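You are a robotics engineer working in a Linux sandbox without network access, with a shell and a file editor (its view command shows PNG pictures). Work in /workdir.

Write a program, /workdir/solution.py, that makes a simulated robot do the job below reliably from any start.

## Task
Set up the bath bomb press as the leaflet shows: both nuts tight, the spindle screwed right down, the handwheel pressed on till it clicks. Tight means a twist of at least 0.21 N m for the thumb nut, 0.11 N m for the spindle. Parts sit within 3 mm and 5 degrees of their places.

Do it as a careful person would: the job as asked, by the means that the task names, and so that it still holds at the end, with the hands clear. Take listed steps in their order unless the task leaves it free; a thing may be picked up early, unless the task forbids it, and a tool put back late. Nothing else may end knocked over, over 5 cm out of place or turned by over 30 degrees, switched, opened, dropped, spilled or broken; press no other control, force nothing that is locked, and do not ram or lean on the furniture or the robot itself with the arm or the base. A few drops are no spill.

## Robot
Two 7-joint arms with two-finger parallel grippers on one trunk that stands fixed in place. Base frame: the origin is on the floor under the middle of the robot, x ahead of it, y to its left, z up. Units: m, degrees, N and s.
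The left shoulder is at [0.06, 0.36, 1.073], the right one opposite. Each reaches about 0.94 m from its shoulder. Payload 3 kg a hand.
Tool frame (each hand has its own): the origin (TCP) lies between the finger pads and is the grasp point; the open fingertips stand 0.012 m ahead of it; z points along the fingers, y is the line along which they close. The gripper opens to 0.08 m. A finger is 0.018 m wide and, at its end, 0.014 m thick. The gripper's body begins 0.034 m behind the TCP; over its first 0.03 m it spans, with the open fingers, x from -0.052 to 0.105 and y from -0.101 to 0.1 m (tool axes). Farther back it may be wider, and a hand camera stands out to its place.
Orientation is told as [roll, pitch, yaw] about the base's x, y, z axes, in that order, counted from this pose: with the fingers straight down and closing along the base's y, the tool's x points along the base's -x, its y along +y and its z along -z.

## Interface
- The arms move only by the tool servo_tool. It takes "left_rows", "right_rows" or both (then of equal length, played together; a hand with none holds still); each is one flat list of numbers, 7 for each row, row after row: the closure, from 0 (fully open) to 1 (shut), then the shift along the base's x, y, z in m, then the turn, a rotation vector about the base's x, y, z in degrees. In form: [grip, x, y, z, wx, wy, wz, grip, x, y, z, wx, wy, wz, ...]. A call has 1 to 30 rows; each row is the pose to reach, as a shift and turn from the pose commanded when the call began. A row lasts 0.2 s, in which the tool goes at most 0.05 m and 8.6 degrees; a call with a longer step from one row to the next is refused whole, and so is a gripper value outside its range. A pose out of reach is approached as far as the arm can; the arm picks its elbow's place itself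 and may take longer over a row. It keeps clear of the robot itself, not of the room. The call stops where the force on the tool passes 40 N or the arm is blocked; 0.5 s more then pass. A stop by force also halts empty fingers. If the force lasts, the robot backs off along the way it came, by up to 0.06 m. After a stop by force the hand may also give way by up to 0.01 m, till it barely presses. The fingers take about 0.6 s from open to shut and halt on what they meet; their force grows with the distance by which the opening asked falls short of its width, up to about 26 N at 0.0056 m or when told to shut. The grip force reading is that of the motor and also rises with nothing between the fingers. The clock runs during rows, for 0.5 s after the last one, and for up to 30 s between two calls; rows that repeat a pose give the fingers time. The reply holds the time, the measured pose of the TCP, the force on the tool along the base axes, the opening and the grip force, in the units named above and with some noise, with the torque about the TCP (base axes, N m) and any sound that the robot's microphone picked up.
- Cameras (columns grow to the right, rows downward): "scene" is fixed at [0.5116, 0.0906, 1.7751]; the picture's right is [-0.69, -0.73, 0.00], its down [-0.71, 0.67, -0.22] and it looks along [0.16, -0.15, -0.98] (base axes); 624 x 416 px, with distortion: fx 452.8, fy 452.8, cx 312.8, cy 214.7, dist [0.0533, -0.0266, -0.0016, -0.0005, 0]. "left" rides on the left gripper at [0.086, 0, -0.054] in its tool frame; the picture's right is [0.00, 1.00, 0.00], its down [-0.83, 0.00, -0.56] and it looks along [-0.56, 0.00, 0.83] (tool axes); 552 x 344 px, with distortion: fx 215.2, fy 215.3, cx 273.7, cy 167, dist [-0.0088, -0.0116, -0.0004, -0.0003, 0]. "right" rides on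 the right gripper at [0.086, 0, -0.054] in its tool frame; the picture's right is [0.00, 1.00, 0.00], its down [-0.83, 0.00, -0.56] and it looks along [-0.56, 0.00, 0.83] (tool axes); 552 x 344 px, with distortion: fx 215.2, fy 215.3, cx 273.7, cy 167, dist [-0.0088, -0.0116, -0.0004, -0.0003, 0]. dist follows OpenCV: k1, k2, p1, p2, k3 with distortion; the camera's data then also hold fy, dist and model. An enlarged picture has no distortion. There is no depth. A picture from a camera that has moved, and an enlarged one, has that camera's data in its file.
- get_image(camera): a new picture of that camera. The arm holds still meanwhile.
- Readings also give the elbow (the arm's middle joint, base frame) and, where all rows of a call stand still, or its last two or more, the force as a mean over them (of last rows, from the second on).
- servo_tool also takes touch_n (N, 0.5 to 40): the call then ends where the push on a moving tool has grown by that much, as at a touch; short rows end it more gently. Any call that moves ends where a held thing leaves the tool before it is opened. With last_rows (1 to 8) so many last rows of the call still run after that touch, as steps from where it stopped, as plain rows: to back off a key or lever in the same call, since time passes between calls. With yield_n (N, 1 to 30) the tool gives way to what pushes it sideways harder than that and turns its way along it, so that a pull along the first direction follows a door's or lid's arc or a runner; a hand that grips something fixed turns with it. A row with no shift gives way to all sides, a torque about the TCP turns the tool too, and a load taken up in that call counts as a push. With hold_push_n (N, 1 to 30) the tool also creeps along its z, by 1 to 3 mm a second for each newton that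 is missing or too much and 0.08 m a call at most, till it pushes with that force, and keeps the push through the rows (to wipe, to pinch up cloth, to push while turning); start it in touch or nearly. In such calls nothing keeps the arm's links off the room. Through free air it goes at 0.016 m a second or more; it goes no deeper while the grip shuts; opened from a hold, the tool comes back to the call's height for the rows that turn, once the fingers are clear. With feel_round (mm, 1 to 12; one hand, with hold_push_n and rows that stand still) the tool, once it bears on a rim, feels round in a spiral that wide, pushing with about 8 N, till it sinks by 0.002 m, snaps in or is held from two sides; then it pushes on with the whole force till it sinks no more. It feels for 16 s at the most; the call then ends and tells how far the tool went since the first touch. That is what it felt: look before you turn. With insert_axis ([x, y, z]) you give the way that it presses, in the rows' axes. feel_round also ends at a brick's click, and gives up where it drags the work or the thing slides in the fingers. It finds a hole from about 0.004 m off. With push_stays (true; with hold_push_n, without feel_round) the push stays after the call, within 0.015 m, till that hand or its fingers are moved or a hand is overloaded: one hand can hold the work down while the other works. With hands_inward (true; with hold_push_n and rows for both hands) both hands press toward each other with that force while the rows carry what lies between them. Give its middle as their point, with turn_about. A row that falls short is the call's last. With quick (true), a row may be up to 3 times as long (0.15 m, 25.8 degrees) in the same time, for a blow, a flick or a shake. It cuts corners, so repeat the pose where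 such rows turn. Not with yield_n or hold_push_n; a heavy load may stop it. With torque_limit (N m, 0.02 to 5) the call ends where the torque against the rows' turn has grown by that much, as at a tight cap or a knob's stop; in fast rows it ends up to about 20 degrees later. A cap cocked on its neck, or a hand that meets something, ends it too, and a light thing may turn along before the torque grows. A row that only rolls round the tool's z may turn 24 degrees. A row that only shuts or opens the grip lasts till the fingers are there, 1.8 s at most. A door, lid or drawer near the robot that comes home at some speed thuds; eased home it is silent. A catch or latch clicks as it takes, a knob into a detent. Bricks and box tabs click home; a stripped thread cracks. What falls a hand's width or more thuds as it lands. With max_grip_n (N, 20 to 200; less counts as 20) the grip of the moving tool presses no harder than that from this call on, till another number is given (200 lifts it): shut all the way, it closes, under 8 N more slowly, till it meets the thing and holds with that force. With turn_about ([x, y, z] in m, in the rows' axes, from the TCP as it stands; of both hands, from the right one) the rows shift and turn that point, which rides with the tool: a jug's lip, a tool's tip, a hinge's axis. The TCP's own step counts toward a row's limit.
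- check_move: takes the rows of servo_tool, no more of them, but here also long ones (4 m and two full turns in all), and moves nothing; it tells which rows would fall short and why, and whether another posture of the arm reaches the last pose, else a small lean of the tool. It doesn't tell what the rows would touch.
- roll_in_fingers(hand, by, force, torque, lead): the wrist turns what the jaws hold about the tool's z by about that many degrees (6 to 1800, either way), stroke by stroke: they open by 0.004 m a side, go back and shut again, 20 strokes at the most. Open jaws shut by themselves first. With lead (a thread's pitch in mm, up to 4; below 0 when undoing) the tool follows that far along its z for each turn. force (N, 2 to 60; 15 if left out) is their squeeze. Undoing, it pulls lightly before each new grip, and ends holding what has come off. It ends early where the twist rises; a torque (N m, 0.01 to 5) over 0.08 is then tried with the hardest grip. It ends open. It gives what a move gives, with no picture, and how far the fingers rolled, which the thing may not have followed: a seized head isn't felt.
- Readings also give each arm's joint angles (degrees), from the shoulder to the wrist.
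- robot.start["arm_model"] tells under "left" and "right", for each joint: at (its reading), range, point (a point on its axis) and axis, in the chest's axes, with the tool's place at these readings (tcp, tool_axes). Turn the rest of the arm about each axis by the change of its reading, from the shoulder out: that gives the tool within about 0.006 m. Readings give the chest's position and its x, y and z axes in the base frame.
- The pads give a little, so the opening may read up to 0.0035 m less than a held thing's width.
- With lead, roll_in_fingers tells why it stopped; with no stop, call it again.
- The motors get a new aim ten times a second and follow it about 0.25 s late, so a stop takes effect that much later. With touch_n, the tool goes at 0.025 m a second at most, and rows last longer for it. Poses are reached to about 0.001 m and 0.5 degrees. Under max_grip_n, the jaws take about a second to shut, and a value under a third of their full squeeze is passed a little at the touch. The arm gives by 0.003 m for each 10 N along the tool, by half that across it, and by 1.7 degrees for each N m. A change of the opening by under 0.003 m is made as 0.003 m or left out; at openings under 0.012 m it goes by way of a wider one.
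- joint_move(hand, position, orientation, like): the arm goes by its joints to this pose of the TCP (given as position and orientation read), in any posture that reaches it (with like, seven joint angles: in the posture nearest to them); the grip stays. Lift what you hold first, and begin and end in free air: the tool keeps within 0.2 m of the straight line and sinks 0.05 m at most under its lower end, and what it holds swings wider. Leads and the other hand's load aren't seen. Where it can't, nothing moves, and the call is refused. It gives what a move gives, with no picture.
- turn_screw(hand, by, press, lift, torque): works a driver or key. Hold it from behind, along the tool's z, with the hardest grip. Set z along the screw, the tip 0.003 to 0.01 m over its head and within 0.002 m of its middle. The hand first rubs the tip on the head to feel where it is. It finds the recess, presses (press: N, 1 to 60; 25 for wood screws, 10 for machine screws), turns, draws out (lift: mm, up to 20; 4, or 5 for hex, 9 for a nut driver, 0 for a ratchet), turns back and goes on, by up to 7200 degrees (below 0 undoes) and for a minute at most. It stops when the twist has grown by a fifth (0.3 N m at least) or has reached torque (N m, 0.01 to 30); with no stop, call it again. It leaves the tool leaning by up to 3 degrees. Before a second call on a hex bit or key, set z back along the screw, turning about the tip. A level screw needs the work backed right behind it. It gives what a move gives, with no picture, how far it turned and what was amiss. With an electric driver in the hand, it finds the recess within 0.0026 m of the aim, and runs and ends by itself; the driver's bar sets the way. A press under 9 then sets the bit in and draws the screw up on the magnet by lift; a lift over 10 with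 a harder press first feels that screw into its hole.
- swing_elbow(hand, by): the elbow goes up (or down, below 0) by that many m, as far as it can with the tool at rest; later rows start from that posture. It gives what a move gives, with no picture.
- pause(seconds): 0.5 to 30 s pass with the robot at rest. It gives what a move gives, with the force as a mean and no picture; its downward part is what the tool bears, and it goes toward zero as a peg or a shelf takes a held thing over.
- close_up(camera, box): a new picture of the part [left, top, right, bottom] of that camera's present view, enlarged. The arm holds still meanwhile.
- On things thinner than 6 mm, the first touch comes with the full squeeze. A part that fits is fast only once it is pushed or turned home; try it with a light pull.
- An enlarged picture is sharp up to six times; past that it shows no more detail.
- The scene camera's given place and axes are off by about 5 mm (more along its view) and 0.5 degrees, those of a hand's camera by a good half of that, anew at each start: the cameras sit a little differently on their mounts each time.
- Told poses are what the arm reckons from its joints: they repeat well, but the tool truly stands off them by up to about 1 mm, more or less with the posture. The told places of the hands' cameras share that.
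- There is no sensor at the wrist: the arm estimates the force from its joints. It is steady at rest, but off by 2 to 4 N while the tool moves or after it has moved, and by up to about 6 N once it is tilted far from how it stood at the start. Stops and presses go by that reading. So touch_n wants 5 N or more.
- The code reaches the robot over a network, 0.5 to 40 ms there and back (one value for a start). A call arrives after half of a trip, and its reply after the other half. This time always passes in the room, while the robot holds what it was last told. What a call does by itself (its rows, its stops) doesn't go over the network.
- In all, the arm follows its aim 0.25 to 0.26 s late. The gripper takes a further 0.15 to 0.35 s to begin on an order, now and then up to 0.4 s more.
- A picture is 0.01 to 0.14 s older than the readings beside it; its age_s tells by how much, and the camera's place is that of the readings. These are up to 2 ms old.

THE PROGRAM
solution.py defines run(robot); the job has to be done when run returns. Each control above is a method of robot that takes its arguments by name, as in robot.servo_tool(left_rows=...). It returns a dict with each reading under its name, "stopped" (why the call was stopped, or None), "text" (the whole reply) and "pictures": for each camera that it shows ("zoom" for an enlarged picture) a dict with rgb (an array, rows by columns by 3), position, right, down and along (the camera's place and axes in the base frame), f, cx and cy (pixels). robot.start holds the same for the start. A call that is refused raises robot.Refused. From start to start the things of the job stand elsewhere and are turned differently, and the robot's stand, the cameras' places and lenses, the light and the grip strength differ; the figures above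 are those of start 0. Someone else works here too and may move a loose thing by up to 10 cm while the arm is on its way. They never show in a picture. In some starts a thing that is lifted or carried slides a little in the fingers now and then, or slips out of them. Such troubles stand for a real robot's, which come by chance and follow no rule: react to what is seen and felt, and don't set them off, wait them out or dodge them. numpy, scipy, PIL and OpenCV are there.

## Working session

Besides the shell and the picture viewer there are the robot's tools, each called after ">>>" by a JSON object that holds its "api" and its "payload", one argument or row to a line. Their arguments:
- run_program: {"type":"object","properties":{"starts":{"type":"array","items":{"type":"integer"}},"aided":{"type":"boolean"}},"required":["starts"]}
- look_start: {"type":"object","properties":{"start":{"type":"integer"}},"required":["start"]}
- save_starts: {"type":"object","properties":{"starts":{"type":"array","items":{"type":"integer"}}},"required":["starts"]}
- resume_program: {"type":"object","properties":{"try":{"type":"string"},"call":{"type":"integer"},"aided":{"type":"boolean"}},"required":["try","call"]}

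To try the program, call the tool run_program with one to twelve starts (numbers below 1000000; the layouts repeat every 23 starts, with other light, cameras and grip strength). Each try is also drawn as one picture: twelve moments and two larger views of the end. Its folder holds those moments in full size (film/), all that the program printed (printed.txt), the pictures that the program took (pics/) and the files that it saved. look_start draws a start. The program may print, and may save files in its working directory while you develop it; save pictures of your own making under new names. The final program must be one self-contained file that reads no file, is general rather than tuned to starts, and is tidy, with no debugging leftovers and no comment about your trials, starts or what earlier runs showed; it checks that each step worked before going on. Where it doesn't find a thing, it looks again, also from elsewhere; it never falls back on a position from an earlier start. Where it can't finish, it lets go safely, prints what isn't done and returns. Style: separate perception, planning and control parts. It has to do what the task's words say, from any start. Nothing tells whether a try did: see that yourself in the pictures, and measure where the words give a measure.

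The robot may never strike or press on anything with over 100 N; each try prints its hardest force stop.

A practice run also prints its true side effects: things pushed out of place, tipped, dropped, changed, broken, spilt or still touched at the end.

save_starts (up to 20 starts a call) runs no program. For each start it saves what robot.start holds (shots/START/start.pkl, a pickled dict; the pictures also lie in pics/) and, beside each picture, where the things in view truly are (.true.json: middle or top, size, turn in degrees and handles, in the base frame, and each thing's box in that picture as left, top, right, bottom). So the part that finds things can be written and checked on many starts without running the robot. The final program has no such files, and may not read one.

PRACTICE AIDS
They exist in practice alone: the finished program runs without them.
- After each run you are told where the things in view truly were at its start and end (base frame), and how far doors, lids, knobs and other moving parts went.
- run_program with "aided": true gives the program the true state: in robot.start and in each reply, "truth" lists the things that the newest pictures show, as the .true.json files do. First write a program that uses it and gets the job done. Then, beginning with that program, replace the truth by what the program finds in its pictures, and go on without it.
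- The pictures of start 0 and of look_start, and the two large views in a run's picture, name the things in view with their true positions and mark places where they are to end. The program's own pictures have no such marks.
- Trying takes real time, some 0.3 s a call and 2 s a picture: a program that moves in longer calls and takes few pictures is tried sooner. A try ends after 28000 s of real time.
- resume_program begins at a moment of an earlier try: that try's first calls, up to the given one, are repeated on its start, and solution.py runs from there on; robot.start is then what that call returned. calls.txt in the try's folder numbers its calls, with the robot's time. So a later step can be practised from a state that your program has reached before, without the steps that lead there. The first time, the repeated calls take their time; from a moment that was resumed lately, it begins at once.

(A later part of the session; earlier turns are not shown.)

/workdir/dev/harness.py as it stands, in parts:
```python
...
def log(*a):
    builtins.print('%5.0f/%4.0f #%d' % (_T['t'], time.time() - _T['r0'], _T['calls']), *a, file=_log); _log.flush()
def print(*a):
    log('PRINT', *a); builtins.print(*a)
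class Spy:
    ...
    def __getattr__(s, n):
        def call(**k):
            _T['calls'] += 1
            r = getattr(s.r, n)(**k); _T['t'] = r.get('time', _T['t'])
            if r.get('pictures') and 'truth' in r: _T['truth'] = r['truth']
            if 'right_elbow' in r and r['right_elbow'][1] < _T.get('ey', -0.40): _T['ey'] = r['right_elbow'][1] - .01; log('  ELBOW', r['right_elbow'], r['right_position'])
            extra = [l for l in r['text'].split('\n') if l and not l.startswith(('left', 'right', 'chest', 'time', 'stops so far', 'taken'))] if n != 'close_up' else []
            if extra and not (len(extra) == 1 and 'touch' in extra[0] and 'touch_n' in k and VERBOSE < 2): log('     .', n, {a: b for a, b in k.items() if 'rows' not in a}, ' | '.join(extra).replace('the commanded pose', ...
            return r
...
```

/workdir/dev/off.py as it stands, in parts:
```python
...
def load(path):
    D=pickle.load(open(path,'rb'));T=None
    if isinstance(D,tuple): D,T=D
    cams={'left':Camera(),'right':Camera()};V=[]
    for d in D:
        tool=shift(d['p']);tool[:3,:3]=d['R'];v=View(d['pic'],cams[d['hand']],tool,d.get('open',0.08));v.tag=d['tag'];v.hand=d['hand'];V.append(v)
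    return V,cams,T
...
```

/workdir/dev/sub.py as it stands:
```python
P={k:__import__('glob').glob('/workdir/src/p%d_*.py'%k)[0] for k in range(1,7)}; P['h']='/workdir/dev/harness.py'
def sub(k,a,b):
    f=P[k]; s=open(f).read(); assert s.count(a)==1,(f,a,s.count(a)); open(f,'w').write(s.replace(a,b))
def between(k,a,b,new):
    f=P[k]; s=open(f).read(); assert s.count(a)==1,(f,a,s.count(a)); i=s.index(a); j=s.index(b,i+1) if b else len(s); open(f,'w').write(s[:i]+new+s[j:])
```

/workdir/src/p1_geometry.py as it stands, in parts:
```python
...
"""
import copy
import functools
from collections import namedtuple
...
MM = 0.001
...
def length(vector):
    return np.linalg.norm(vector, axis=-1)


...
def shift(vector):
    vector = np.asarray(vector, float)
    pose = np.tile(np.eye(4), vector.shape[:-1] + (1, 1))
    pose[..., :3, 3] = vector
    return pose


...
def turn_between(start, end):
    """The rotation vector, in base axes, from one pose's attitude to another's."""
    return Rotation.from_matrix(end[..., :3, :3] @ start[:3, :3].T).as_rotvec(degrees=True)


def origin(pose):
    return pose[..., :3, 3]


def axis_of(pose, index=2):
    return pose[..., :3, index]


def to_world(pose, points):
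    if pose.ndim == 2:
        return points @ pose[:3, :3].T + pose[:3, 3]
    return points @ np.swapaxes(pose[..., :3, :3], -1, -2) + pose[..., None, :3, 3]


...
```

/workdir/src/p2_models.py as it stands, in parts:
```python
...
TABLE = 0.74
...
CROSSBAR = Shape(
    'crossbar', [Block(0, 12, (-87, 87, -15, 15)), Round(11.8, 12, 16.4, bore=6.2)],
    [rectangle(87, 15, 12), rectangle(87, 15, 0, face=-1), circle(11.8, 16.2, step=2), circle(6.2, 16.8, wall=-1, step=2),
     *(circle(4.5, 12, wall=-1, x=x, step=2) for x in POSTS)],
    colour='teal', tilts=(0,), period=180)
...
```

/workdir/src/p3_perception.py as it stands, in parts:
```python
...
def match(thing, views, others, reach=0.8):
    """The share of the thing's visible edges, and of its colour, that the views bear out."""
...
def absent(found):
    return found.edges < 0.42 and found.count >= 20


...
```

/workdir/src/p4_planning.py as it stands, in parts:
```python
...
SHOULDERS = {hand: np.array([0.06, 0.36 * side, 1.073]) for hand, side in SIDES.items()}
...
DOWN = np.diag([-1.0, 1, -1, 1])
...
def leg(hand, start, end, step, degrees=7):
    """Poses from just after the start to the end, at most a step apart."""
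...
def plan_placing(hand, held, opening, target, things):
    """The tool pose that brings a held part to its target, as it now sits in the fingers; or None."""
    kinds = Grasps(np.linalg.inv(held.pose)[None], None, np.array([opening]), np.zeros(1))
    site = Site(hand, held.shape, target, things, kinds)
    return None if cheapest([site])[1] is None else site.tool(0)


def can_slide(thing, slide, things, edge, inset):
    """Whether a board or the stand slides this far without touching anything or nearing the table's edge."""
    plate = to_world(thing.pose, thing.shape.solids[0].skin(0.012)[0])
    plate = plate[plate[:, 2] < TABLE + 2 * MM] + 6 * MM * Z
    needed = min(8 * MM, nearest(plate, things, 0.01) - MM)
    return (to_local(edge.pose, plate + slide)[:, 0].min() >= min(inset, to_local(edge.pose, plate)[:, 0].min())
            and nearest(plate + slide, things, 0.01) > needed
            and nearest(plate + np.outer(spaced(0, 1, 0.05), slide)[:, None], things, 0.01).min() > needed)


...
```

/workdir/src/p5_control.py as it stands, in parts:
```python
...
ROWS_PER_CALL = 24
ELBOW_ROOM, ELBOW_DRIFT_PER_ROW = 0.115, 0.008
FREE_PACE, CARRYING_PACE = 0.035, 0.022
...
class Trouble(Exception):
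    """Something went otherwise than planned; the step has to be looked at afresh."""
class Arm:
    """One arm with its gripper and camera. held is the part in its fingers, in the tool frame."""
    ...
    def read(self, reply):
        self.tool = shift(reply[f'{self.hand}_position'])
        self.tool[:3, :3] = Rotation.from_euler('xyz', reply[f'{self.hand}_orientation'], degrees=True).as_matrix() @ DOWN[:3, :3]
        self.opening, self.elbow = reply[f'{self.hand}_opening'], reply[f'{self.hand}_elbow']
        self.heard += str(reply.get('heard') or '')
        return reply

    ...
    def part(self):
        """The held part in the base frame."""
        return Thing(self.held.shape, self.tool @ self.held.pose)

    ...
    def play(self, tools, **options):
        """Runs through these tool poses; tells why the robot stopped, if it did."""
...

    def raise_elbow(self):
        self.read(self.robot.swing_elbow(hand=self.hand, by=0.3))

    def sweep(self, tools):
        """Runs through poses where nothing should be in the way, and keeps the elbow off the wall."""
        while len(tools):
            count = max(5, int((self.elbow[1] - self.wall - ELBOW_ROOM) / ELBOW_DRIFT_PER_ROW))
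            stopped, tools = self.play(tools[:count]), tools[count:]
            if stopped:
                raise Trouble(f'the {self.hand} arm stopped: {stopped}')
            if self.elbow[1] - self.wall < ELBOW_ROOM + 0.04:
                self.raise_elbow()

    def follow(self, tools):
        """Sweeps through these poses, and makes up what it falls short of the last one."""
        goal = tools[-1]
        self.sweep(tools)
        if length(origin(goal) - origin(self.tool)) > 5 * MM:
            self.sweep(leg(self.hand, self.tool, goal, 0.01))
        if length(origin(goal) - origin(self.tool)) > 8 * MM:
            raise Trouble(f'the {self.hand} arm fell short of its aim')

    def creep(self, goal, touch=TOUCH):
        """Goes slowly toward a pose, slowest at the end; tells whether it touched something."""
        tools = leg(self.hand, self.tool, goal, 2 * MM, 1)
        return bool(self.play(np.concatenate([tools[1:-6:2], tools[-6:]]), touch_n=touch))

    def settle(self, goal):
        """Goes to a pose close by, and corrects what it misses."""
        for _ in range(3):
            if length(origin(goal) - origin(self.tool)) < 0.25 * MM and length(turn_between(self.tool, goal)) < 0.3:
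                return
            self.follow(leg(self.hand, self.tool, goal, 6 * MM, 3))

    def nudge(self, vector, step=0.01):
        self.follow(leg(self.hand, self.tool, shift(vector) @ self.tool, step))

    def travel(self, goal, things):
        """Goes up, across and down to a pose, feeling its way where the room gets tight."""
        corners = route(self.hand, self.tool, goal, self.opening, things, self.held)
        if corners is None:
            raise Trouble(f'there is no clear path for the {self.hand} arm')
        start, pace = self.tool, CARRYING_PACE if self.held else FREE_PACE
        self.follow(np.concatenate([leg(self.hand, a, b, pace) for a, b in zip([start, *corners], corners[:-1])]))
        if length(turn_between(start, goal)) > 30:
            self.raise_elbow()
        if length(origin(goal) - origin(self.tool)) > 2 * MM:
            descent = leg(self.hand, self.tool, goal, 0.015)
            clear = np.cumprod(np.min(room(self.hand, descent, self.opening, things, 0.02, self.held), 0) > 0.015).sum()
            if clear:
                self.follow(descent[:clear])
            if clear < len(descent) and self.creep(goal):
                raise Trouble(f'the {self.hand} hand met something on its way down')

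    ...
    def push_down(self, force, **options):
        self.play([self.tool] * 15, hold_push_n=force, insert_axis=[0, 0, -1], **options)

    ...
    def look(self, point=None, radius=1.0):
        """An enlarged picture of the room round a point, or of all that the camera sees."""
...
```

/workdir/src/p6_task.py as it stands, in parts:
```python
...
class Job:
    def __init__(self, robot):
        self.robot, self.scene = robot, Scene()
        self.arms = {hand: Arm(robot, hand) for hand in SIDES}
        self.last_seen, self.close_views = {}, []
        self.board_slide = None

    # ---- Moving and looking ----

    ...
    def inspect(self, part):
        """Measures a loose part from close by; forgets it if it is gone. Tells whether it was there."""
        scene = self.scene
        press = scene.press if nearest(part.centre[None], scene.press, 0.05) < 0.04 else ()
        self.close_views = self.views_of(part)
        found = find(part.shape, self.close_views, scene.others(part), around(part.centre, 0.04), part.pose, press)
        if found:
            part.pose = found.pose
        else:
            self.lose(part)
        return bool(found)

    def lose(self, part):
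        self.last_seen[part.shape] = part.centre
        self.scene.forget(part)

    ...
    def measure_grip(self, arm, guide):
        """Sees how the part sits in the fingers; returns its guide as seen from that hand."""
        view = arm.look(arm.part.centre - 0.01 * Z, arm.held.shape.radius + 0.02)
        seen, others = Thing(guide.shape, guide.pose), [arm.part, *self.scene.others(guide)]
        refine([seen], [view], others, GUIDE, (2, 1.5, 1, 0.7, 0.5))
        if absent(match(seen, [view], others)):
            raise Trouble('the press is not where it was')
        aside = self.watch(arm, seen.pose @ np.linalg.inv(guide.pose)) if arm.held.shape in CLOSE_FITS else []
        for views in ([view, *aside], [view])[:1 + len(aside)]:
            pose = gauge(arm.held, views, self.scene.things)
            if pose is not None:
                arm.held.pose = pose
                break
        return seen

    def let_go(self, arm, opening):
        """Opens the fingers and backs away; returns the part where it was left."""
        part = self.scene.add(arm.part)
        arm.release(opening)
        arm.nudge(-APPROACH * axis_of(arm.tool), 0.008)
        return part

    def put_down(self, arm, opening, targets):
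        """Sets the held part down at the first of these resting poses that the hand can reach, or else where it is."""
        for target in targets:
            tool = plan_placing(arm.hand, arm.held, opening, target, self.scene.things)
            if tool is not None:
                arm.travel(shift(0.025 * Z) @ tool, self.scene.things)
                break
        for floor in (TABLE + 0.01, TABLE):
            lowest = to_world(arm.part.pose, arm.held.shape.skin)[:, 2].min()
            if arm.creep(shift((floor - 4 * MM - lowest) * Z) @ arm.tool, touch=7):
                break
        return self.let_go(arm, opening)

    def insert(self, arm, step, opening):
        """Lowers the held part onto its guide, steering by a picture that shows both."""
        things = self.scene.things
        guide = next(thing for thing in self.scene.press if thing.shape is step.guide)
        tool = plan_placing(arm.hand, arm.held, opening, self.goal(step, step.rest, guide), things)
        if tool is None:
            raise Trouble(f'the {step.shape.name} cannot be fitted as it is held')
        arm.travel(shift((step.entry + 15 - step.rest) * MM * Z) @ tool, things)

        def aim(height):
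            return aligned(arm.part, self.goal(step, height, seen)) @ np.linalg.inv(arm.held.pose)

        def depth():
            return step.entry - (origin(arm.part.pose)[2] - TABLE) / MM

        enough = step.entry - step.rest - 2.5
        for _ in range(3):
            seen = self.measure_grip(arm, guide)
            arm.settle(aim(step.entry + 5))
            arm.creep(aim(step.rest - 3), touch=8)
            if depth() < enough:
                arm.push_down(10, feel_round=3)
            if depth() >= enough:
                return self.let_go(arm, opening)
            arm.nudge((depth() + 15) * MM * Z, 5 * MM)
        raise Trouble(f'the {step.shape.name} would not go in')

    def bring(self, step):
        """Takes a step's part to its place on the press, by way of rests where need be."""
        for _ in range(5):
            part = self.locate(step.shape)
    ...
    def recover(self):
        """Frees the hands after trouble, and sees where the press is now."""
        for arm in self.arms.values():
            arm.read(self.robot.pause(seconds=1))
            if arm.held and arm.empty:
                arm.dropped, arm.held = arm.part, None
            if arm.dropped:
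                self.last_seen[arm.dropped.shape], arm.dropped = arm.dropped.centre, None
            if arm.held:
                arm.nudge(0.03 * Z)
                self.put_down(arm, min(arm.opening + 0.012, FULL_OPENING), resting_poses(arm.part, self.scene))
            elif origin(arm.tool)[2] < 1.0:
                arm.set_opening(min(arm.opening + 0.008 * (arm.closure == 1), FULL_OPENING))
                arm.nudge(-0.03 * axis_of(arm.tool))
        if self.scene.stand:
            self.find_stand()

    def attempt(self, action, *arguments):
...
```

```bash
cd /workdir && for f in runs/0{24,25,26,27,28,29,30,31}*/log.txt; do echo == $f; grep -v "in grown" $f | grep -B1 -A3 "gauge crossbar" | grep -E "measure_grip|gauge|creep touched|push" | cut -c16-150; done; grep -c "touch_n': 25" runs/0{24,25,26,27,28,29,30,31}*/log.txt
```

```text
== runs/024_start0/log.txt
    gauge crossbar [ 0.7577 -0.3261  0.818 ] t1 ERR [-0.3 -1.1  0. ] t0 e0.82 c0.52 n170 slid [-0.6 -0.2 -0.2] [ 0.   0.4 -0. ] o39
    gauge crossbar [ 0.7003 -0.0731  0.9288] t1 ERR [ 1.3 -1.1 -0.2] t1 e0.86 c0.76 n170 slid [-0.7  0.   0.6] [ 0.1 -0.4  0. ] o40
     creep touched False p [ 0.7001 -0.073   0.8893] lean 0.2 open 0.0299 bottom 134.8 short [-0.6 -0.4 -2.8]
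== runs/024_start2/log.txt
    gauge crossbar [ 0.7474 -0.2779  0.818 ] t1 ERR [ 0.4  0.1 -1. ] t0 e0.78 c0.47 n176 slid [-0.4  0.   0.7] [-0. -0.  0.] o41
    gauge crossbar [ 0.6662 -0.0057  0.9284] t0 ERR [ 0.2  0.3 -0.6] t1 e0.78 c0.81 n176 slid [-0.1 -0.2  0.1] [-0. -0.  0.] o42
     creep touched False p [ 0.6525 -0.0281  0.8854] lean 7.8 open 0.0296 bottom 134.4 short [ 0.3  0.  -2.4]
== runs/025_start1/log.txt
    gauge crossbar [ 0.7581 -0.1733  0.8179] t1 ERR [ 0.1  1.7 -0.1] t0 e0.79 c0.69 n169 slid [-1.1  0.2  0.1] [ 0.1 -0.   0. ] o44
    gauge crossbar [0.666  0.0236 0.928 ] t0 ERR [ 1.  -0.4 -1. ] t1 e0.82 c0.83 n170 slid [ 0.1 -0.1  0.4] [-0.  -0.1  0. ] o45
     creep touched True p [0.6666 0.0237 0.8861] lean 0.7 open 0.0298 bottom 135.0 short [-0.6  0.1 -3. ]
== runs/025_start3/log.txt
== runs/025_start4/log.txt
    gauge crossbar [ 0.7584 -0.2756  0.8191] t1 ERR [0.4 0.4 0.1] t0 e0.77 c0.47 n168 slid [ 0.1 -0.1 -0.7] [-0.   0.4  0. ] o39
    gauge crossbar [ 0.6907 -0.0345  0.9282] t1 ERR [-0.3 -0.5  0.2] t1 e0.77 c0.73 n168 slid [0.  0.  0.5] [ 0.  -0.4 -0. ] o40
     creep touched False p [ 0.6901 -0.0338  0.8852] lean 0.3 open 0.0299 bottom 135.2 short [-0.2 -0.3 -3.2]
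== runs/025_start5/log.txt
    gauge crossbar [ 0.7537 -0.2161  0.8174] t0 ERR [ 0.7 -0.1 -0.6] t0 e0.78 c0.88 n141 slid [-0.5 -0.4  0. ] [ 0. -0. -0.] o50
    gauge crossbar [0.6599 0.0196 0.9291] t0 ERR [ 0.9  0.6 -0.9] t0 e0.80 c0.67 n141 slid [ 0.1  0.1 -0.2] [ 0.  -0.2 -0. ] o51
     creep touched False p [0.6706 0.0407 0.8855] lean 0.1 open 0.0297 bottom 135.0 short [-0.3  0.3 -3.1]
== runs/026*/log.txt
== runs/027_start11/log.txt
    gauge crossbar [ 0.7588 -0.2751  0.8189] t1 ERR [-0.2 -0.1 -0.1] t0 e0.79 c0.51 n176 slid [-0.1 -0.4 -1. ] [-0.1  0.5  0. ] o44
    gauge crossbar [ 0.728  -0.0215  0.9279] t0 ERR [-0.   0.5 -1.1] t1 e0.80 c0.85 n176 slid [-0.5 -0.5  0.9] [-0.1 -0.5 -0. ] o45
     creep touched False p [ 0.7281 -0.0222  0.8858] lean 0.5 open 0.0299 bottom 134.3 short [-0.4 -0.3 -2.3]
== runs/027_start3/log.txt
    gauge crossbar [ 0.8022 -0.3948  0.8183] t0 ERR [ 0.2  0.2 -0.7] t0 e0.77 c0.43 n170 slid [-0.2  0.   0.6] [ 0.  -0.4  0. ] o45
    gauge crossbar [ 0.7247 -0.0707  0.9289] t1 ERR [-0.3  0.3 -0.1] t1 e0.70 c0.68 n170 slid [-0.   0.  -0.3] [ 0.   0.1 -0. ] o46
     creep touched False p [ 0.7258 -0.0713  0.8869] lean 0.6 open 0.0298 bottom 135.3 short [-0.4  0.2 -3.3]
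== runs/027_start7/log.txt
    gauge crossbar [ 0.7551 -0.2378  0.8177] t1 ERR [ 0.1  0.2 -0.3] t0 e0.78 c0.57 n176 slid [-1.2  0.3  0.5] [ 0.1 -0.3 -0. ] o43
    gauge crossbar [ 0.6706 -0.0018  0.9275] t0 ERR [ 1.6 -0.8 -0.5] t0 e0.82 c0.82 n176 slid [-0.2  0.   0.7] [-0.  0. -0.] o44
     creep touched False p [ 0.6707 -0.0041  0.8866] lean 0.4 open 0.0299 bottom 134.5 short [-0.6 -0.3 -2.5]
== runs/027_start8/log.txt
    gauge crossbar [ 0.7674 -0.1888  0.8172] t0 ERR [ 0.4 -0.8 -0.8] t0 e0.80 c0.67 n176 slid [-0.4  0.3  0.1] [ 0.1 -0.2 -0. ] o48
    gauge crossbar [0.6755 0.015  0.9282] t0 ERR [-0.5 -0.  -0.8] t0 e0.81 c0.68 n176 slid [ 0.6  0.3 -0.5] [ 0.  -0.1 -0. ] o49
     creep touched False p [0.6754 0.0155 0.8849] lean 0.2 open 0.0299 bottom 134.8 short [-0.1 -0.3 -2.8]
== runs/028_start10/log.txt
    gauge crossbar [ 0.8079 -0.3738  0.8166] t1 ERR [-0.1  1.2 -1.4] t0 e0.69 c0.40 n176 slid [-0.6  0.   0.8] [-0.1  0.3 -0. ] o45
    gauge crossbar [ 0.7128 -0.0736  0.9284] t1 ERR [-0.2  0.4 -1.6] t1 e0.70 c0.67 n176 slid [ 0.5  0.  -0.4] [-0.1 -0.6  0. ] o46
     creep touched False p [ 0.7143 -0.0985  0.8859] lean 0.4 open 0.0297 bottom 134.1 short [-0.5 -0.  -2. ]
== runs/028_start2/log.txt
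    gauge crossbar [ 0.7465 -0.277   0.8179] t1 ERR [ 0.5  1.  -1.1] t0 e0.77 c0.45 n176 slid [-0.6  0.1  0.5] [-0.  -0.4  0. ] o39
    gauge crossbar [0.6664 0.0031 0.9286] t0 ERR [ 0.4  0.1 -0.4] t0 e0.81 c0.82 n176 slid [0.2 0.1 0. ] [-0.  -0.1  0. ] o40
     creep touched False p [ 0.6537 -0.0184  0.8864] lean 7.2 open 0.0296 bottom 134.7 short [-0.9 -0.5 -2.7]
== runs/028_start6/log.txt
== runs/028_start9/log.txt
    gauge crossbar [ 0.7592 -0.2788  0.8182] t0 ERR [-0.8  0.2  0.2] t0 e0.83 c0.37 n176 slid [ 0.1 -0.1 -0.2] [-0.   0.3  0. ] o37
    gauge crossbar [ 0.7188 -0.001   0.9284] t0 ERR [-0.2 -1.   0.4] t0 e0.82 c0.63 n176 slid [0.2 0.2 0.2] [ 0.1 -0.2 -0. ] o38
     creep touched False p [ 0.7188 -0.      0.8861] lean 0.3 open 0.0299 bottom 135.2 short [-0.4 -0.2 -3.2]
== runs/029_start0/log.txt
== runs/029_start9/log.txt
    refine in measure_grip stand [ 0.7181 -0.0001  0.8225] t0 ERR [-0.9  0.9  0.5] t0 by [-0.5  0.5 -0. ] e0.77 c0.58 n28 o34 
    gauge crossbar [0.7189 0.0002 0.9278] t0 ERR [-0.1  0.2 -0.2] t0 e0.81 c0.75 n170 slid [-0.   0.1  0.3] [ 0.1 -0.  -0. ] o35
     creep touched False p [0.7181 0.0002 0.8861] lean 0.2 open 0.0299 bottom 135.1 short [-0.2  0.1 -3.1]
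== runs/030_start0/log.txt
    refine in measure_grip stand [ 0.7005 -0.0715  0.822 ] t0 ERR [ 0.5  0.5 -0. ] t0 by [ 1.3 -0.4 -0. ] e0.69 c0.75 n28 o41 
    gauge crossbar [ 0.7001 -0.0705  0.9281] t0 ERR [ 1.1 -1.5 -0.9] t0 e0.80 c0.79 n174 slid [-0.6  0.9  0.5] [ 0.1 -0.3  0. ] o42
     creep touched True p [ 0.6996 -0.0724  0.9146] lean 0.5 open 0.0299 bottom 163.9 short [  0.    0.4 -31.9]
      . servo_tool {'hold_push_n': 10, 'insert_axis': [0, 0, -1], 'feel_round': 3} the right tool went since the first touch: [0.0005, 
== runs/030_start5/log.txt
    refine in measure_grip stand [0.6532 0.0253 0.8218] t0 ERR [-1.8  0.3 -0.2] t0 by [-1.   0.5  0. ] e0.57 c1.00 n38 o48 
    gauge crossbar [0.6547 0.0245 0.9279] t0 ERR [ 0.7  0.5 -1.1] t0 e0.79 c0.68 n141 slid [-0.7 -0.  -0.1] [ 0.  -0.2  0. ] o49
     creep touched False p [0.6642 0.0473 0.8858] lean 0.3 open 0.0297 bottom 134.5 short [-1.2 -0.3 -2.5]
== runs/030_start6/log.txt
    refine in measure_grip stand [ 0.6884 -0.0266  0.8221] t0 ERR [0.4 1.4 0.1] t0 by [ 0.5  1.3 -0. ] e0.72 c0.84 n26 o36 
    gauge crossbar [ 0.6874 -0.027   0.9257] t1 ERR [ 0.4  0.  -0.3] t1 e0.77 c0.87 n170 slid [-0.4  0.1  3.1] [-0.1 -0.4 -0. ] o37
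     creep touched True p [ 0.6892 -0.0268  0.918 ] lean 0.8 open 0.0300 bottom 163.7 short [ -0.3   0.6 -31.7]
      . servo_tool {'hold_push_n': 10, 'insert_axis': [0, 0, -1], 'feel_round': 3} the right tool went since the first touch: [-0.0014,
== runs/030_start7/log.txt
    refine in measure_grip stand [0.6737 0.0016 0.822 ] t0 ERR [-0.3 -2.4 -0. ] t0 by [ 0.5 -0.7  0. ] e0.56 c0.91 n52 o40 
    gauge crossbar [0.674  0.0026 0.9261] t1 ERR [ 1.  -1.4 -0.9] t1 e0.80 c0.81 n176 slid [-0.7 -0.3  2.1] [ 0.  -0.3 -0. ] o41
     creep touched False p [0.6728 0.0019 0.8873] lean 0.1 open 0.0299 bottom 134.3 short [-0.2 -0.3 -2.3]
== runs/031_start1/log.txt
    refine in measure_grip stand [0.7117 0.1065 0.8228] t0 ERR [-0.3  2.5  0.8] t0 by [-0.   1.5 -0. ] e0.00 c1.00 n0 o254 
    gauge crossbar [0.7111 0.1054 0.928 ] t0 ERR [-0.9  0.4  0. ] t0 e0.80 c0.71 n170 slid [-0.6 -0.3  0.4] [-0.  -0.2 -0. ] o259
     creep touched True p [0.7129 0.1069 0.9164] lean 7.6 open 0.0298 bottom 165.0 short [ -0.5  -0.7 -33. ]
      . servo_tool {'hold_push_n': 10, 'insert_axis': [0, 0, -1], 'feel_round': 3} the right tool went since the first touch: [-0.0001,
    refine in measure_grip stand [0.7117 0.1078 0.8228] t0 ERR [ -0.3   5.8 -26.2] t0 by [-0.   2.8 -0. ] e0.57 c1.00 n41 o260 
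    gauge crossbar [0.7109 0.1064 0.9285] t6 ERR [-2.1  0.4 -0.5] t9 e0.64 c0.68 n170 slid [-1.   0.1  0.3] [-0.   0.1 -0. ] o265
     creep touched True p [0.714  0.1083 0.9144] lean 7.4 open 0.0298 bottom 162.7 short [ -0.7  -0.6 -30.7]
      . servo_tool {'hold_push_n': 10, 'insert_axis': [0, 0, -1], 'feel_round': 3} the right tool went since the first touch: [-0.0051,
== runs/031_start11/log.txt
    refine in measure_grip stand [ 0.7277 -0.0219  0.8223] t0 ERR [-1.3 -0.9  0.3] t0 by [-1.7 -0.8  0. ] e0.65 c0.82 n66 o251 
    gauge crossbar [ 0.7284 -0.0202  0.9288] t0 ERR [-0.6  0.8 -1.2] t1 e0.82 c0.94 n176 slid [-0.6 -0.  -0.1] [-0.  0.  0.] o256
     creep touched True p [ 0.7285 -0.0217  0.8857] lean 0.0 open 0.0299 bottom 134.8 short [-0.5 -0.8 -2.8]
== runs/031_start3/log.txt
    refine in measure_grip stand [ 0.7164 -0.0702  0.8226] t0 ERR [-0.6  0.8  0.6] t0 by [-0.2  0.5 -0. ] e0.82 c0.82 n64 o219 
    gauge crossbar [ 0.7159 -0.0703  0.9281] t0 ERR [-0.1 -0.3  0.1] t0 e0.71 c0.65 n170 slid [ 0.2 -0.1 -0.1] [ 0.  -0.5  0. ] o224
     creep touched False p [ 0.7167 -0.0694  0.8865] lean 0.4 open 0.0298 bottom 135.2 short [-0.1 -0.1 -3.2]
== runs/031_start8/log.txt
    refine in measure_grip stand [0.685  0.0236 0.8222] t0 ERR [-0.  -0.4  0.2] t0 by [-0.6  0.2 -0. ] e0.77 c0.78 n30 o256 
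    gauge crossbar [0.6847 0.024  0.9286] t1 ERR [-0.3  0.  -0.4] t0 e0.81 c0.66 n176 slid [0.2 0.1 0.1] [ 0.  -0.4  0. ] o261
     creep touched False p [0.6857 0.0237 0.8856] lean 0.4 open 0.0299 bottom 134.4 short [-0.2 -0.1 -2.4]
runs/024_start0/log.txt:0
runs/024_start2/log.txt:0
runs/025_start1/log.txt:0
runs/025_start3/log.txt:0
runs/025_start4/log.txt:0
runs/025_start5/log.txt:0
runs/027_start11/log.txt:0
runs/027_start3/log.txt:4
runs/027_start7/log.txt:2
runs/027_start8/log.txt:2
runs/028_start10/log.txt:3
runs/028_start2/log.txt:0
runs/028_start6/log.txt:0
runs/028_start9/log.txt:0
runs/029_start0/log.txt:0
runs/029_start9/log.txt:0
runs/030_start0/log.txt:0
runs/030_start5/log.txt:3
runs/030_start6/log.txt:0
runs/030_start7/log.txt:1
runs/031_start1/log.txt:4
runs/031_start11/log.txt:0
runs/031_start3/log.txt:1
runs/031_start8/log.txt:4grep: runs/026*/log.txt: No such file or directory
grep: runs/026*/log.txt: No such file or directory
```

```bash
cd /workdir && cat > solution.py <<'E'
import pickle
def run(robot):
    out=[]
    r=robot.pause(seconds=0.5)
    print({k:v for k,v in r.items() if k.startswith('right')})
    pickle.dump(({k:v for k,v in r.items() if k!='pictures'},robot.start.get('arm_model')),open('blocked.pkl','wb'))
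E
python - <<'E'
import pickle
s=pickle.load(open('/workdir/shots/1/start.pkl','rb'))
print(s['arm_model']['right'])
E
```

```text
{'at': [20.66, -8.33, 5.68, 129.22, 0.97, 59.07, 25.79], 'range': [[-164.0, 164.0], [-99.0, 99.0], [-164.0, 164.0], [6.0, 174.0], [-164.0, 164.0], [-33.0, 179.0], [-209.0, 119.0]], 'point': [[0.06, -0.36, 0.0], [0.06, -0.36, 0.0], [0.0172, -0.3762, 0.3127], [0.0903, -0.3399, 0.3246], [0.4245, -0.1768, 0.198], [0.4245, -0.1768, 0.198], [0.5037, -0.1385, 0.091]], 'axis': [[0.0, 0.0, 1.0], [-0.3529, 0.9357, 0.0], [-0.1356, -0.0511, 0.9894], [-0.4428, 0.8965, -0.0143], [0.7724, 0.3733, -0.5139], [-0.435, 0.9004, 0.0002], [0.0, 0.0002, -1.0]], 'slides': [False, False, False, False, False, False, False], 'tcp': [0.5037, -0.1385, -0.009], 'tool_axes': [[-1.0, 0.0001, 0.0], [0.0001, 1.0, 0.0002], [0.0, 0.0002, -1.0]]}
```

>>> {"api": "resume_program", "payload": {
  "try": "031_start1",
  "call": 427,
  "aided": true
}}

```text
start 1: the program ran to its end; ended at 702 s after 1 calls; force stops 0; side effects: none; picture: runs/032_start1/film.png
truly, at the start (base frame, m): press stand middle [0.74, 0.152, 0.822], turned -2.0 degrees; pink mold cup middle [0.596, 0.292, 0.756], turned 67.0 degrees; mold sleeve middle [0.699, 0.504, 0.776], turned 82.0 degrees; purple plunger middle [0.854, 0.264, 0.787], turned -35.0 degrees; crossbar middle [0.758, -0.175, 0.768], turned -90.0 degrees; thumb nut middle [0.606, -0.154, 0.747], turned 4.0 degrees; thumb nut middle [0.611, -0.201, 0.747], turned 168.0 degrees; spindle middle [0.87, -0.092, 0.764], turned 14.0 degrees; black handwheel middle [0.838, -0.23, 0.763], turned -90.0 degrees; parts board middle [0.758, 0.375, 0.745], turned -90.0 degrees; parts board middle [0.758, -0.175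, 0.765], turned -90.0 degrees
truly, at the end (base frame, m): press stand middle [0.709, 0.112, 0.822], turned 10.0 degrees; pink mold cup middle [0.709, 0.113, 0.77], turned 81.0 degrees; mold sleeve middle [0.709, 0.113, 0.789], turned -24.0 degrees; purple plunger middle [0.709, 0.113, 0.823], turned -50.0 degrees; crossbar middle [0.709, 0.138, 0.873], turned -10.0 degrees; thumb nut middle [0.606, -0.154, 0.747], turned 4.0 degrees; thumb nut middle [0.611, -0.201, 0.747], turned 168.0 degrees; spindle middle [0.865, -0.074, 0.764], turned 104.0 degrees; black handwheel middle [0.838, -0.23, 0.763], turned -90.0 degrees; parts board middle [0.758, -0.175, 0.765], turned -90.0 degrees
truly, parts that move: door turns from 0 (shut) to 100 (open) degrees: 0 at the start, 0 to 0 on the way, 0 at the end
{'right_position': [0.547, -0.3727, 1.0703], 'right_orientation': [-1.8, 0.3, -6.2], 'right_wrist_force': [-0.4, -2.1, 1.5], 'right_mean force': [-0.47, -2.07, 1.49], 'right_ft_torque': [0.37, 0.14, 0.07], 'right_opening': 0.0598, 'right_grip_force': 0.0, 'right_joint angles': [-131.0, 14.8, 132.6, 129.6, -14.3, 61.9, 15.8], 'right_elbow': [0.088, -0.4199, 1.3929]}
```

```bash
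cd /workdir && cat > dev/elbow_test.py <<'E'
import numpy as np
def run(robot):
    r=robot.pause(seconds=0.5)
    def show(tag,r): print(tag,r['time'],r['right_position'],r['right_orientation'],r['right_joint angles'],r['right_elbow'],r['stopped'],[l for l in r['text'].split('\n') if l and not l.startswith(('left','right','chest','time'))])
    def straighten(r):
        j=r['right_joint angles']; c=np.cos(np.radians(j[2]))
        p=r['right_position']
        like=[float(np.degrees(np.arctan2(p[1]+0.36,p[0]-0.06))),j[1]*c,0,j[3],0,j[5],j[6]]
        try: r=robot.joint_move(hand='right',position=p,orientation=r['right_orientation'],like=[float(x) for x in like])
        except robot.Refused as e: print('refused',e)
        show(' JM',r); return r
    show('s',r); r=straighten(r)
    def go(r,d,w,n):
        for k in range(n):
            rows=[float(v) for i in range(1,4) for v in (0.25,*(np.array(d)*i/3/n),*(np.array(w)*i/3/n))]
            r=robot.servo_tool(right_rows=rows); show('  m',r)
        return r
    r=go(r,(0.1,0.25,0),(0,0,0),3); r=straighten(r)
    r=go(r,(-0.2,-0.15,0.05),(0,0,0),3); r=straighten(r)
    r=go(r,(0,0,0),(0,0,80),4); r=straighten(r)
    r=go(r,(0,0,0),(0,0,-120),6); r=straighten(r)
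    r=go(r,(0.3,0.1,-0.12),(0,0,40),4); r=straighten(r)
    r=go(r,(0,0,0),(0,0,80),4); r=straighten(r)
    r=go(r,(0,0,0),(0,0,-120),6); r=straighten(r)
E
cp dev/elbow_test.py solution.py
```

```text
(no output)
```

>>> {"api": "resume_program", "payload": {
  "try": "031_start1",
  "call": 427,
  "aided": true
}}

```text
start 1: the program ran to its end; ended at 752 s after 39 calls; force stops 0; side effects: none; picture: runs/033_start1/film.png
truly, at the start (base frame, m): press stand middle [0.74, 0.152, 0.822], turned -2.0 degrees; pink mold cup middle [0.596, 0.292, 0.756], turned 67.0 degrees; mold sleeve middle [0.699, 0.504, 0.776], turned 82.0 degrees; purple plunger middle [0.854, 0.264, 0.787], turned -35.0 degrees; crossbar middle [0.758, -0.175, 0.768], turned -90.0 degrees; thumb nut middle [0.606, -0.154, 0.747], turned 4.0 degrees; thumb nut middle [0.611, -0.201, 0.747], turned 168.0 degrees; spindle middle [0.87, -0.092, 0.764], turned 14.0 degrees; black handwheel middle [0.838, -0.23, 0.763], turned -90.0 degrees; parts board middle [0.758, 0.375, 0.745], turned -90.0 degrees; parts board middle [0.758, -0.175, 0.765], turned -90.0 degrees
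truly, at the end (base frame, m): press stand middle [0.709, 0.112, 0.822], turned 10.0 degrees; mold sleeve middle [0.709, 0.113, 0.789], turned -24.0 degrees; purple plunger middle [0.709, 0.113, 0.823], turned -50.0 degrees; crossbar middle [0.709, 0.138, 0.873], turned -10.0 degrees; thumb nut middle [0.606, -0.154, 0.747], turned 4.0 degrees; thumb nut middle [0.611, -0.201, 0.747], turned 168.0 degrees; spindle middle [0.865, -0.074, 0.764], turned 104.0 degrees; black handwheel middle [0.838, -0.23, 0.763], turned -90.0 degrees; parts board middle [0.758, -0.175, 0.765], turned -90.0 degrees; bath bomb press leaflet middle [1.019, 0.003, 0.873], turned -91.0 degrees; teal washcloth middle [0.955, -0.38, 0.763], its own corners [[0.95, -0.389, 0.743], [1.063, -0.402, 0.745], [1.004, -0.433, 0.776], [0.826, -0.407, 0.743]], 26% lying open
, 22.7] [0.2938, -0.2969, 1.292] None ['hardest press of base, trunk or arm so far: 128 N', 'stops so far: 1']
  m 739.5 [0.7469, -0.1736, 0.9993] [-1.8, 0.3, 14.0] [12.5, 33.2, 4.1, 81.6, -4.4, 65.7, 3.7] [0.2951, -0.3019, 1.2929] None ['hardest press of base, trunk or arm so far: 128 N', 'stops so far: 1']
  m 740.6 [0.7466, -0.1733, 0.999] [-1.8, 0.4, 34.1] [10.1, 32.9, 7.2, 82.4, -6.3, 64.8, -15.3] [0.2948, -0.3079, 1.294] None ['hardest press of base, trunk or arm so far: 128 N', 'stops so far: 1']
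  m 741.8 [0.7465, -0.1733, 0.9999] [-1.9, 0.4, 54.1] [7.6, 32.7, 10.4, 83.1, -8.2, 64.0, -34.2] [0.2951, -0.3141, 1.2951] None ['hardest press of base, trunk or arm so far: 128 N', 'stops so far: 1']
  m 742.9 [0.7474, -0.1727, 0.9996] [-1.9, 0.6, 73.9] [5.0, 32.8, 13.6, 83.5, -9.9, 63.5, -53.1] [0.296, -0.3202, 1.295] None ['hardest press of base, trunk or arm so far: 128 N', 'stops so far: 1']
 JM 743.9 [0.7476, -0.1718, 0.9999] [-1.9, 0.5, 73.8] [12.7, 32.3, 3.7, 83.4, -3.9, 63.1, -56.2] [0.291, -0.302, 1.2959] None ['hardest press of base, trunk or arm so far: 128 N', 'stops so far: 1']
  m 745.1 [0.7477, -0.1722, 0.9995] [-1.8, 0.5, 53.7] [15.1, 32.6, 0.7, 82.8, -2.4, 63.9, -37.0] [0.291, -0.2971, 1.2951] None ['hardest press of base, trunk or arm so far: 128 N', 'stops so far: 1']
  m 746.3 [0.7473, -0.1725, 0.9989] [-1.8, 0.4, 33.9] [17.4, 32.9, -2.3, 82.2, -0.6, 64.7, -18.1] [0.2911, -0.291, 1.2931] None ['hardest press of base, trunk or arm so far: 128 N', 'stops so far: 1']
  m 747.4 [0.7475, -0.1722, 1.0] [-1.8, 0.6, 13.9] [19.7, 33.6, -5.3, 80.9, 1.2, 66.3, 0.9] [0.2919, -0.2848, 1.291] None ['hardest press of base, trunk or arm so far: 128 N', 'stops so far: 1']
  m 748.5 [0.7477, -0.1732, 0.9993] [-1.8, 0.6, -6.3] [21.7, 34.1, -8.2, 80.1, 3.4, 67.3, 19.9] [0.292, -0.28, 1.289] None ['hardest press of base, trunk or arm so far: 128 N', 'stops so far: 1']
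  m 749.7 [0.7477, -0.1721, 1.0] [-1.7, 0.5, -26.3] [23.7, 34.6, -11.0, 79.6, 5.6, 68.0, 38.7] [0.292, -0.2749, 1.2869] None ['hardest press of base, trunk or arm so far: 128 N', 'stops so far: 1']
  m 750.8 [0.7478, -0.1722, 0.9993] [-1.7, 0.5, -46.1] [25.6, 35.0, -13.8, 79.3, 8.0, 68.4, 57.2] [0.2909, -0.271, 1.2861] None ['hardest press of base, trunk or arm so far: 128 N', 'stops so far: 1']
 JM 751.9 [0.7481, -0.1715, 0.9992] [-1.7, 0.4, -46.1] [17.0, 34.4, -2.1, 79.2, 0.8, 68.1, 61.0] [0.2971, -0.2909, 1.2871] None ['hardest press of base, trunk or arm so far: 128 N', 'stops so far: 1']
```

```bash
cd /workdir && sed "s/\['hardest.*//" runs/033_start1/printed.txt | head -30
```

```text
s 702.4 [0.547, -0.3727, 1.0703] [-1.8, 0.3, -6.2] [-131.0, 14.8, 132.6, 129.6, -14.3, 61.9, 15.8] [0.088, -0.4199, 1.3929] None 
 JM 707.0 [0.5469, -0.3721, 1.0704] [-1.9, 0.3, -6.1] [-1.0, -9.9, 0.1, 129.9, -2.1, 60.5, 6.3] [0.0869, -0.36, 1.3981] None 
  m 708.9 [0.5802, -0.2897, 1.0702] [-1.9, 0.3, -6.1] [3.0, -3.3, 5.2, 122.4, -1.7, 61.6, 15.0] [0.123, -0.3489, 1.3929] None 
  m 710.0 [0.6132, -0.2061, 1.0703] [-2.0, 0.4, -6.1] [7.2, 5.3, 9.2, 111.8, -2.9, 64.1, 23.7] [0.1681, -0.333, 1.38] None 
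  m 711.2 [0.6469, -0.1232, 1.0708] [-2.0, 0.3, -6.1] [12.0, 15.9, 11.7, 97.7, -5.2, 68.2, 31.4] [0.217, -0.31, 1.3549] None 
 JM 712.9 [0.6473, -0.1232, 1.0705] [-1.9, 0.3, -6.1] [21.1, 15.6, 1.4, 97.8, -2.0, 67.9, 29.4] [0.2119, -0.2991, 1.3551] None 
  m 714.0 [0.5808, -0.1738, 1.0869] [-1.8, 0.2, -6.1] [19.6, 0.7, 0.6, 115.0, -1.7, 65.2, 27.0] [0.1411, -0.3301, 1.388] None 
  m 715.2 [0.5135, -0.2229, 1.1035] [-1.8, 0.2, -6.1] [18.1, -13.6, -0.7, 128.6, -1.9, 65.9, 24.3] [0.0661, -0.3591, 1.4001] None 
  m 716.3 [0.4472, -0.2729, 1.12] [-1.8, 0.2, -6.1] [16.3, -28.2, -2.5, 139.4, -3.0, 69.6, 21.2] [-0.0131, -0.385, 1.3899] None 
 JM 717.2 [0.4467, -0.2726, 1.1199] [-1.9, 0.3, -6.1] [13.5, -28.1, -0.1, 139.4, -1.8, 69.7, 20.2] [-0.0141, -0.378, 1.3911] None 
  m 718.5 [0.447, -0.273, 1.1193] [-1.8, 0.0, 13.9] [17.0, -28.7, -3.1, 140.1, -3.5, 68.6, 1.6] [-0.0149, -0.3868, 1.3901] None 
  m 719.6 [0.4472, -0.2725, 1.1198] [-1.8, 0.1, 34.0] [20.6, -29.1, -6.2, 140.3, -5.2, 68.3, -17.0] [-0.0131, -0.397, 1.3888] None 
  m 720.8 [0.4472, -0.2729, 1.1201] [-1.8, 0.2, 54.1] [24.2, -29.7, -9.5, 140.6, -6.7, 67.8, -35.7] [-0.0131, -0.4079, 1.3879] None 
  m 721.9 [0.4471, -0.2731, 1.1198] [-1.8, 0.2, 73.9] [27.9, -30.3, -12.9, 140.9, -8.2, 67.6, -54.2] [-0.011, -0.4181, 1.386] None 
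 JM 723.0 [0.4468, -0.2734, 1.1195] [-1.7, 0.2, 73.9] [14.2, -29.5, -1.0, 141.1, -1.7, 67.0, -59.9] [-0.0208, -0.382, 1.3892] None 
  m 724.1 [0.4469, -0.2732, 1.1198] [-1.8, 0.1, 53.6] [10.4, -29.3, 2.5, 140.8, -0.2, 67.4, -40.9] [-0.0218, -0.3711, 1.389] None 
  m 725.2 [0.4471, -0.273, 1.1198] [-1.8, 0.1, 33.8] [6.7, -29.1, 5.9, 140.4, 1.3, 68.0, -22.4] [-0.0219, -0.361, 1.3889] None 
  m 726.4 [0.4471, -0.273, 1.1193] [-1.7, 0.1, 13.7] [2.9, -28.9, 9.2, 139.9, 2.9, 68.7, -3.7] [-0.022, -0.3511, 1.3889] None 
  m 727.5 [0.4472, -0.2729, 1.1193] [-1.8, 0.1, -6.3] [-0.8, -28.8, 12.4, 139.5, 4.6, 69.4, 14.8] [-0.021, -0.3409, 1.3892] None 
  m 728.6 [0.4471, -0.2729, 1.1202] [-1.7, 0.0, -26.2] [-4.5, -29.0, 15.4, 139.1, 6.4, 70.2, 33.1] [-0.0219, -0.3321, 1.388] None 
  m 729.7 [0.447, -0.2729, 1.1199] [-1.8, 0.0, -46.3] [-8.2, -29.3, 18.5, 138.7, 8.3, 70.9, 51.5] [-0.022, -0.322, 1.3871] None 
 JM 731.0 [0.447, -0.2729, 1.1202] [-1.9, 0.0, -46.1] [9.9, -27.7, 2.8, 138.8, 0.3, 70.4, 58.4] [-0.0128, -0.369, 1.3909] None 
  m 732.9 [0.5214, -0.2478, 1.0905] [-1.7, 0.0, -36.4] [11.0, -12.6, 2.9, 129.4, -0.5, 64.5, 50.4] [0.071, -0.3539, 1.3991] None 
  m 734.2 [0.5972, -0.2229, 1.0598] [-1.6, 0.0, -26.5] [11.6, 2.3, 3.1, 117.2, -1.5, 61.6, 41.9] [0.152, -0.337, 1.385] None 
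  m 735.5 [0.6723, -0.1984, 1.0296] [-1.9, 0.1, -16.3] [11.7, 17.3, 3.9, 101.4, -3.0, 62.4, 33.1] [0.2279, -0.3188, 1.3501] None 
  m 736.7 [0.7467, -0.1731, 0.9998] [-1.8, 0.3, -6.0] [11.8, 33.5, 5.0, 80.9, -4.6, 66.7, 23.9] [0.2961, -0.3031, 1.2908] None 
 JM 738.3 [0.7463, -0.1737, 1.0002] [-1.7, 0.2, -6.1] [14.8, 33.3, 1.0, 81.2, -2.3, 66.4, 22.7] [0.2938, -0.2969, 1.292] None 
  m 739.5 [0.7469, -0.1736, 0.9993] [-1.8, 0.3, 14.0] [12.5, 33.2, 4.1, 81.6, -4.4, 65.7, 3.7] [0.2951, -0.3019, 1.2929] None 
  m 740.6 [0.7466, -0.1733, 0.999] [-1.8, 0.4, 34.1] [10.1, 32.9, 7.2, 82.4, -6.3, 64.8, -15.3] [0.2948, -0.3079, 1.294] None 
  m 741.8 [0.7465, -0.1733, 0.9999] [-1.9, 0.4, 54.1] [7.6, 32.7, 10.4, 83.1, -8.2, 64.0, -34.2] [0.2951, -0.3141, 1.2951] None 
```

```bash
cd /workdir && cat > /tmp/e1.py <<'E'
import sys; sys.path.insert(0,'dev')
from sub import *
sub(5,"""        self.opening, self.elbow = reply[f'{self.hand}_opening'], reply[f'{self.hand}_elbow']
""","""        self.opening, self.elbow, self.joints = (reply[f'{self.hand}_{name}'] for name in ('opening', 'elbow', 'joint angles'))
""")
between(5,"    def raise_elbow(self):","    def creep(",'''    def raise_elbow(self):
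        """Brings the elbow back into the upright plane through the shoulder and the wrist, in free air."""
        base, lean, twist, *rest = self.joints
        if abs(twist) > ELBOW_TWIST:
            angles = Rotation.from_matrix((self.tool @ DOWN)[:3, :3]).as_euler('xyz', degrees=True)
            like = [base + twist, float(lean * np.cos(np.radians(twist))), 0, *rest]
            with contextlib.suppress(self.robot.Refused):
                self.read(self.robot.joint_move(
                    hand=self.hand, position=origin(self.tool).tolist(), orientation=angles.tolist(), like=like))

    def sweep(self, tools):
        """Runs through poses where nothing should be in the way."""
        stopped = self.play(tools)
        if stopped:
            raise Trouble(f'the {self.hand} arm stopped: {stopped}')

    def follow(self, tools):
        """Sweeps through these poses, and makes up what it falls short of the last one."""
        goal = tools[-1]
        self.sweep(tools)
        if length(origin(goal) - origin(self.tool)) > 5 * MM:
            self.sweep(leg(self.hand, self.tool, goal, 0.01))
        if length(origin(goal) - origin(self.tool)) > 8 * MM:
            raise Trouble(f'the {self.hand} arm fell short of its aim')

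    def cruise(self, tools):
        """Follows poses through free air; the nearer the elbow is to the wall, the sooner it is set right."""
        while len(tools):
            count = max(6, int((self.elbow[1] - self.wall - ELBOW_ROOM) / ELBOW_DRIFT_PER_ROW))
            self.follow(tools[:count])
            self.raise_elbow()
            tools = tools[count:]

''')
sub(5,"""        start, pace = self.tool, CARRYING_PACE if self.held else FREE_PACE
        self.follow(np.concatenate([leg(self.hand, a, b, pace) for a, b in zip([start, *corners], corners[:-1])]))
        if length(turn_between(start, goal)) > 30:
            self.raise_elbow()
""","""        pace = CARRYING_PACE if self.held else FREE_PACE
        self.cruise(np.concatenate([leg(self.hand, a, b, pace) for a, b in zip([self.tool, *corners], corners[:-1])]))
""")
sub(5,"ELBOW_ROOM, ELBOW_DRIFT_PER_ROW = 0.115, 0.008","ELBOW_ROOM, ELBOW_DRIFT_PER_ROW, ELBOW_TWIST = 0.12, 0.006, 7")
sub(1,"import copy\n","import contextlib\nimport copy\n")

# crossbar: look from beside the posts; retreat the way it came; put a part back where it was
between(6,"        arm.travel(shift((step.entry + 15 - step.rest)","        def aim(height):",'''        hover = shift((step.entry + 15 - step.rest) * MM * Z + sidestep(arm.hand, step.shape, guide)) @ tool

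''')
between(6,"        for _ in range(3):\n            seen = self.measure_grip","        raise Trouble(f'the {step.shape.name} would not go in')",'''        for _ in range(3):
            arm.travel(hover, things)
            seen = self.measure_grip(arm, guide)
            above = aim(step.entry + 5)
            arm.settle(above)
            arm.creep(aim(step.rest - 3), touch=8)
            touching = arm.tool
            if depth() < enough:
                arm.push_down(10, feel_round=3)
            if depth() >= enough:
                return self.let_go(arm, opening)
            arm.settle(touching)
            arm.settle(shift(0.01 * Z) @ above)
''')
sub(4,"def can_slide(",'''def sidestep(hand, shape, guide):
    """Where to pause beside a guide that the held part would hide from straight above."""
    across = axis_of(guide.pose, 1)
    return (shape is CROSSBAR) * 0.04 * across * np.sign(across @ (SHOULDERS[hand] - guide.centre))


def can_slide(''')
sub(6,"""        if absent(match(seen, [view], others)):
            raise Trouble('the press is not where it was')
""","""        found = match(seen, [view], others)
        if absent(found):
            raise Trouble('the press is not where it was')
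        if found.count < 20:
            seen = guide
""")
sub(6,"""        self.lose(part)
        arm.nudge(0.05 * Z)
""","""        self.lose(part)
        self.taken_from = part.pose
        arm.nudge(0.05 * Z)
""")
sub(6,"        self.board_slide = None\n\n    # ---- Moving","        self.board_slide = self.taken_from = None\n\n    # ---- Moving")
between(6,"    def put_down(","    def insert(",'''    def put_down(self, arm, opening, targets):
        """Sets the held part down at the first of these resting poses that the hand can reach, or else where it lay."""
        plans = (plan_placing(arm.hand, arm.held, opening, target, self.scene.things) for target in targets)
        back = self.taken_from @ np.linalg.inv(arm.held.pose)
        arm.travel(shift(0.025 * Z) @ next((tool for tool in plans if tool is not None), back), self.scene.things)
        for floor in (TABLE + 0.01, TABLE):
            lowest = to_world(arm.part.pose, arm.held.shape.skin)[:, 2].min()
            if arm.creep(shift((floor - 4 * MM - lowest) * Z) @ arm.tool, touch=7):
                break
        return self.let_go(arm, opening)

''')
sub(6,"""                arm.nudge(-0.03 * axis_of(arm.tool))
        if self.scene.stand:""","""                arm.nudge(-0.03 * axis_of(arm.tool))
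            else:
                arm.raise_elbow()
        if self.scene.stand:""")
sub('h',"log('  ELBOW', r['right_elbow'], r['right_position'])","log('  ELBOW', r['right_elbow'], r['right_position'], r['right_joint angles'])\n            if n == 'joint_move' and abs(r[k['hand'] + '_joint angles'][2]) > 7: log('  JM', k['like'], r[k['hand'] + '_joint angles'])")
sub('h',"r = getattr(s.r, n)(**k); _T['t']","try: r = getattr(s.r, n)(**k)\n            except s.Refused as e: log('  REFUSED', n, e); raise\n            _T['t']")
E
python /tmp/e1.py && cat > dev/dragtest.py <<'E'
_pl = Arm.play
def _p(self, tools, **o):
    if o.get('touch_n') == 25:
        for k in range(0, len(tools), 2):
            rows = [float(v) for t in tools[k:k+2] for v in (1.0, *(origin(t) - origin(self.tool)), *turn_between(self.tool, t))]
            r = self.read(self.robot.servo_tool(**{self.hand + '_rows': rows}))
            log('drag', origin(tools[min(k+1,len(tools)-1)]), origin(self.tool), r[self.hand + '_wrist_force'], r[self.hand + '_ft_torque'], r['stopped'], self.opening, r[self.hand + '_orientation'])
            if r['stopped']: break
        self.look(); raise SystemExit
    return _pl(self, tools, **o)
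Arm.play = _p
E
./build RESUME=/workdir/runs/031_start1/state_s.pkl EXTRA=dev/dragtest.py
```

```text
(no output)
```

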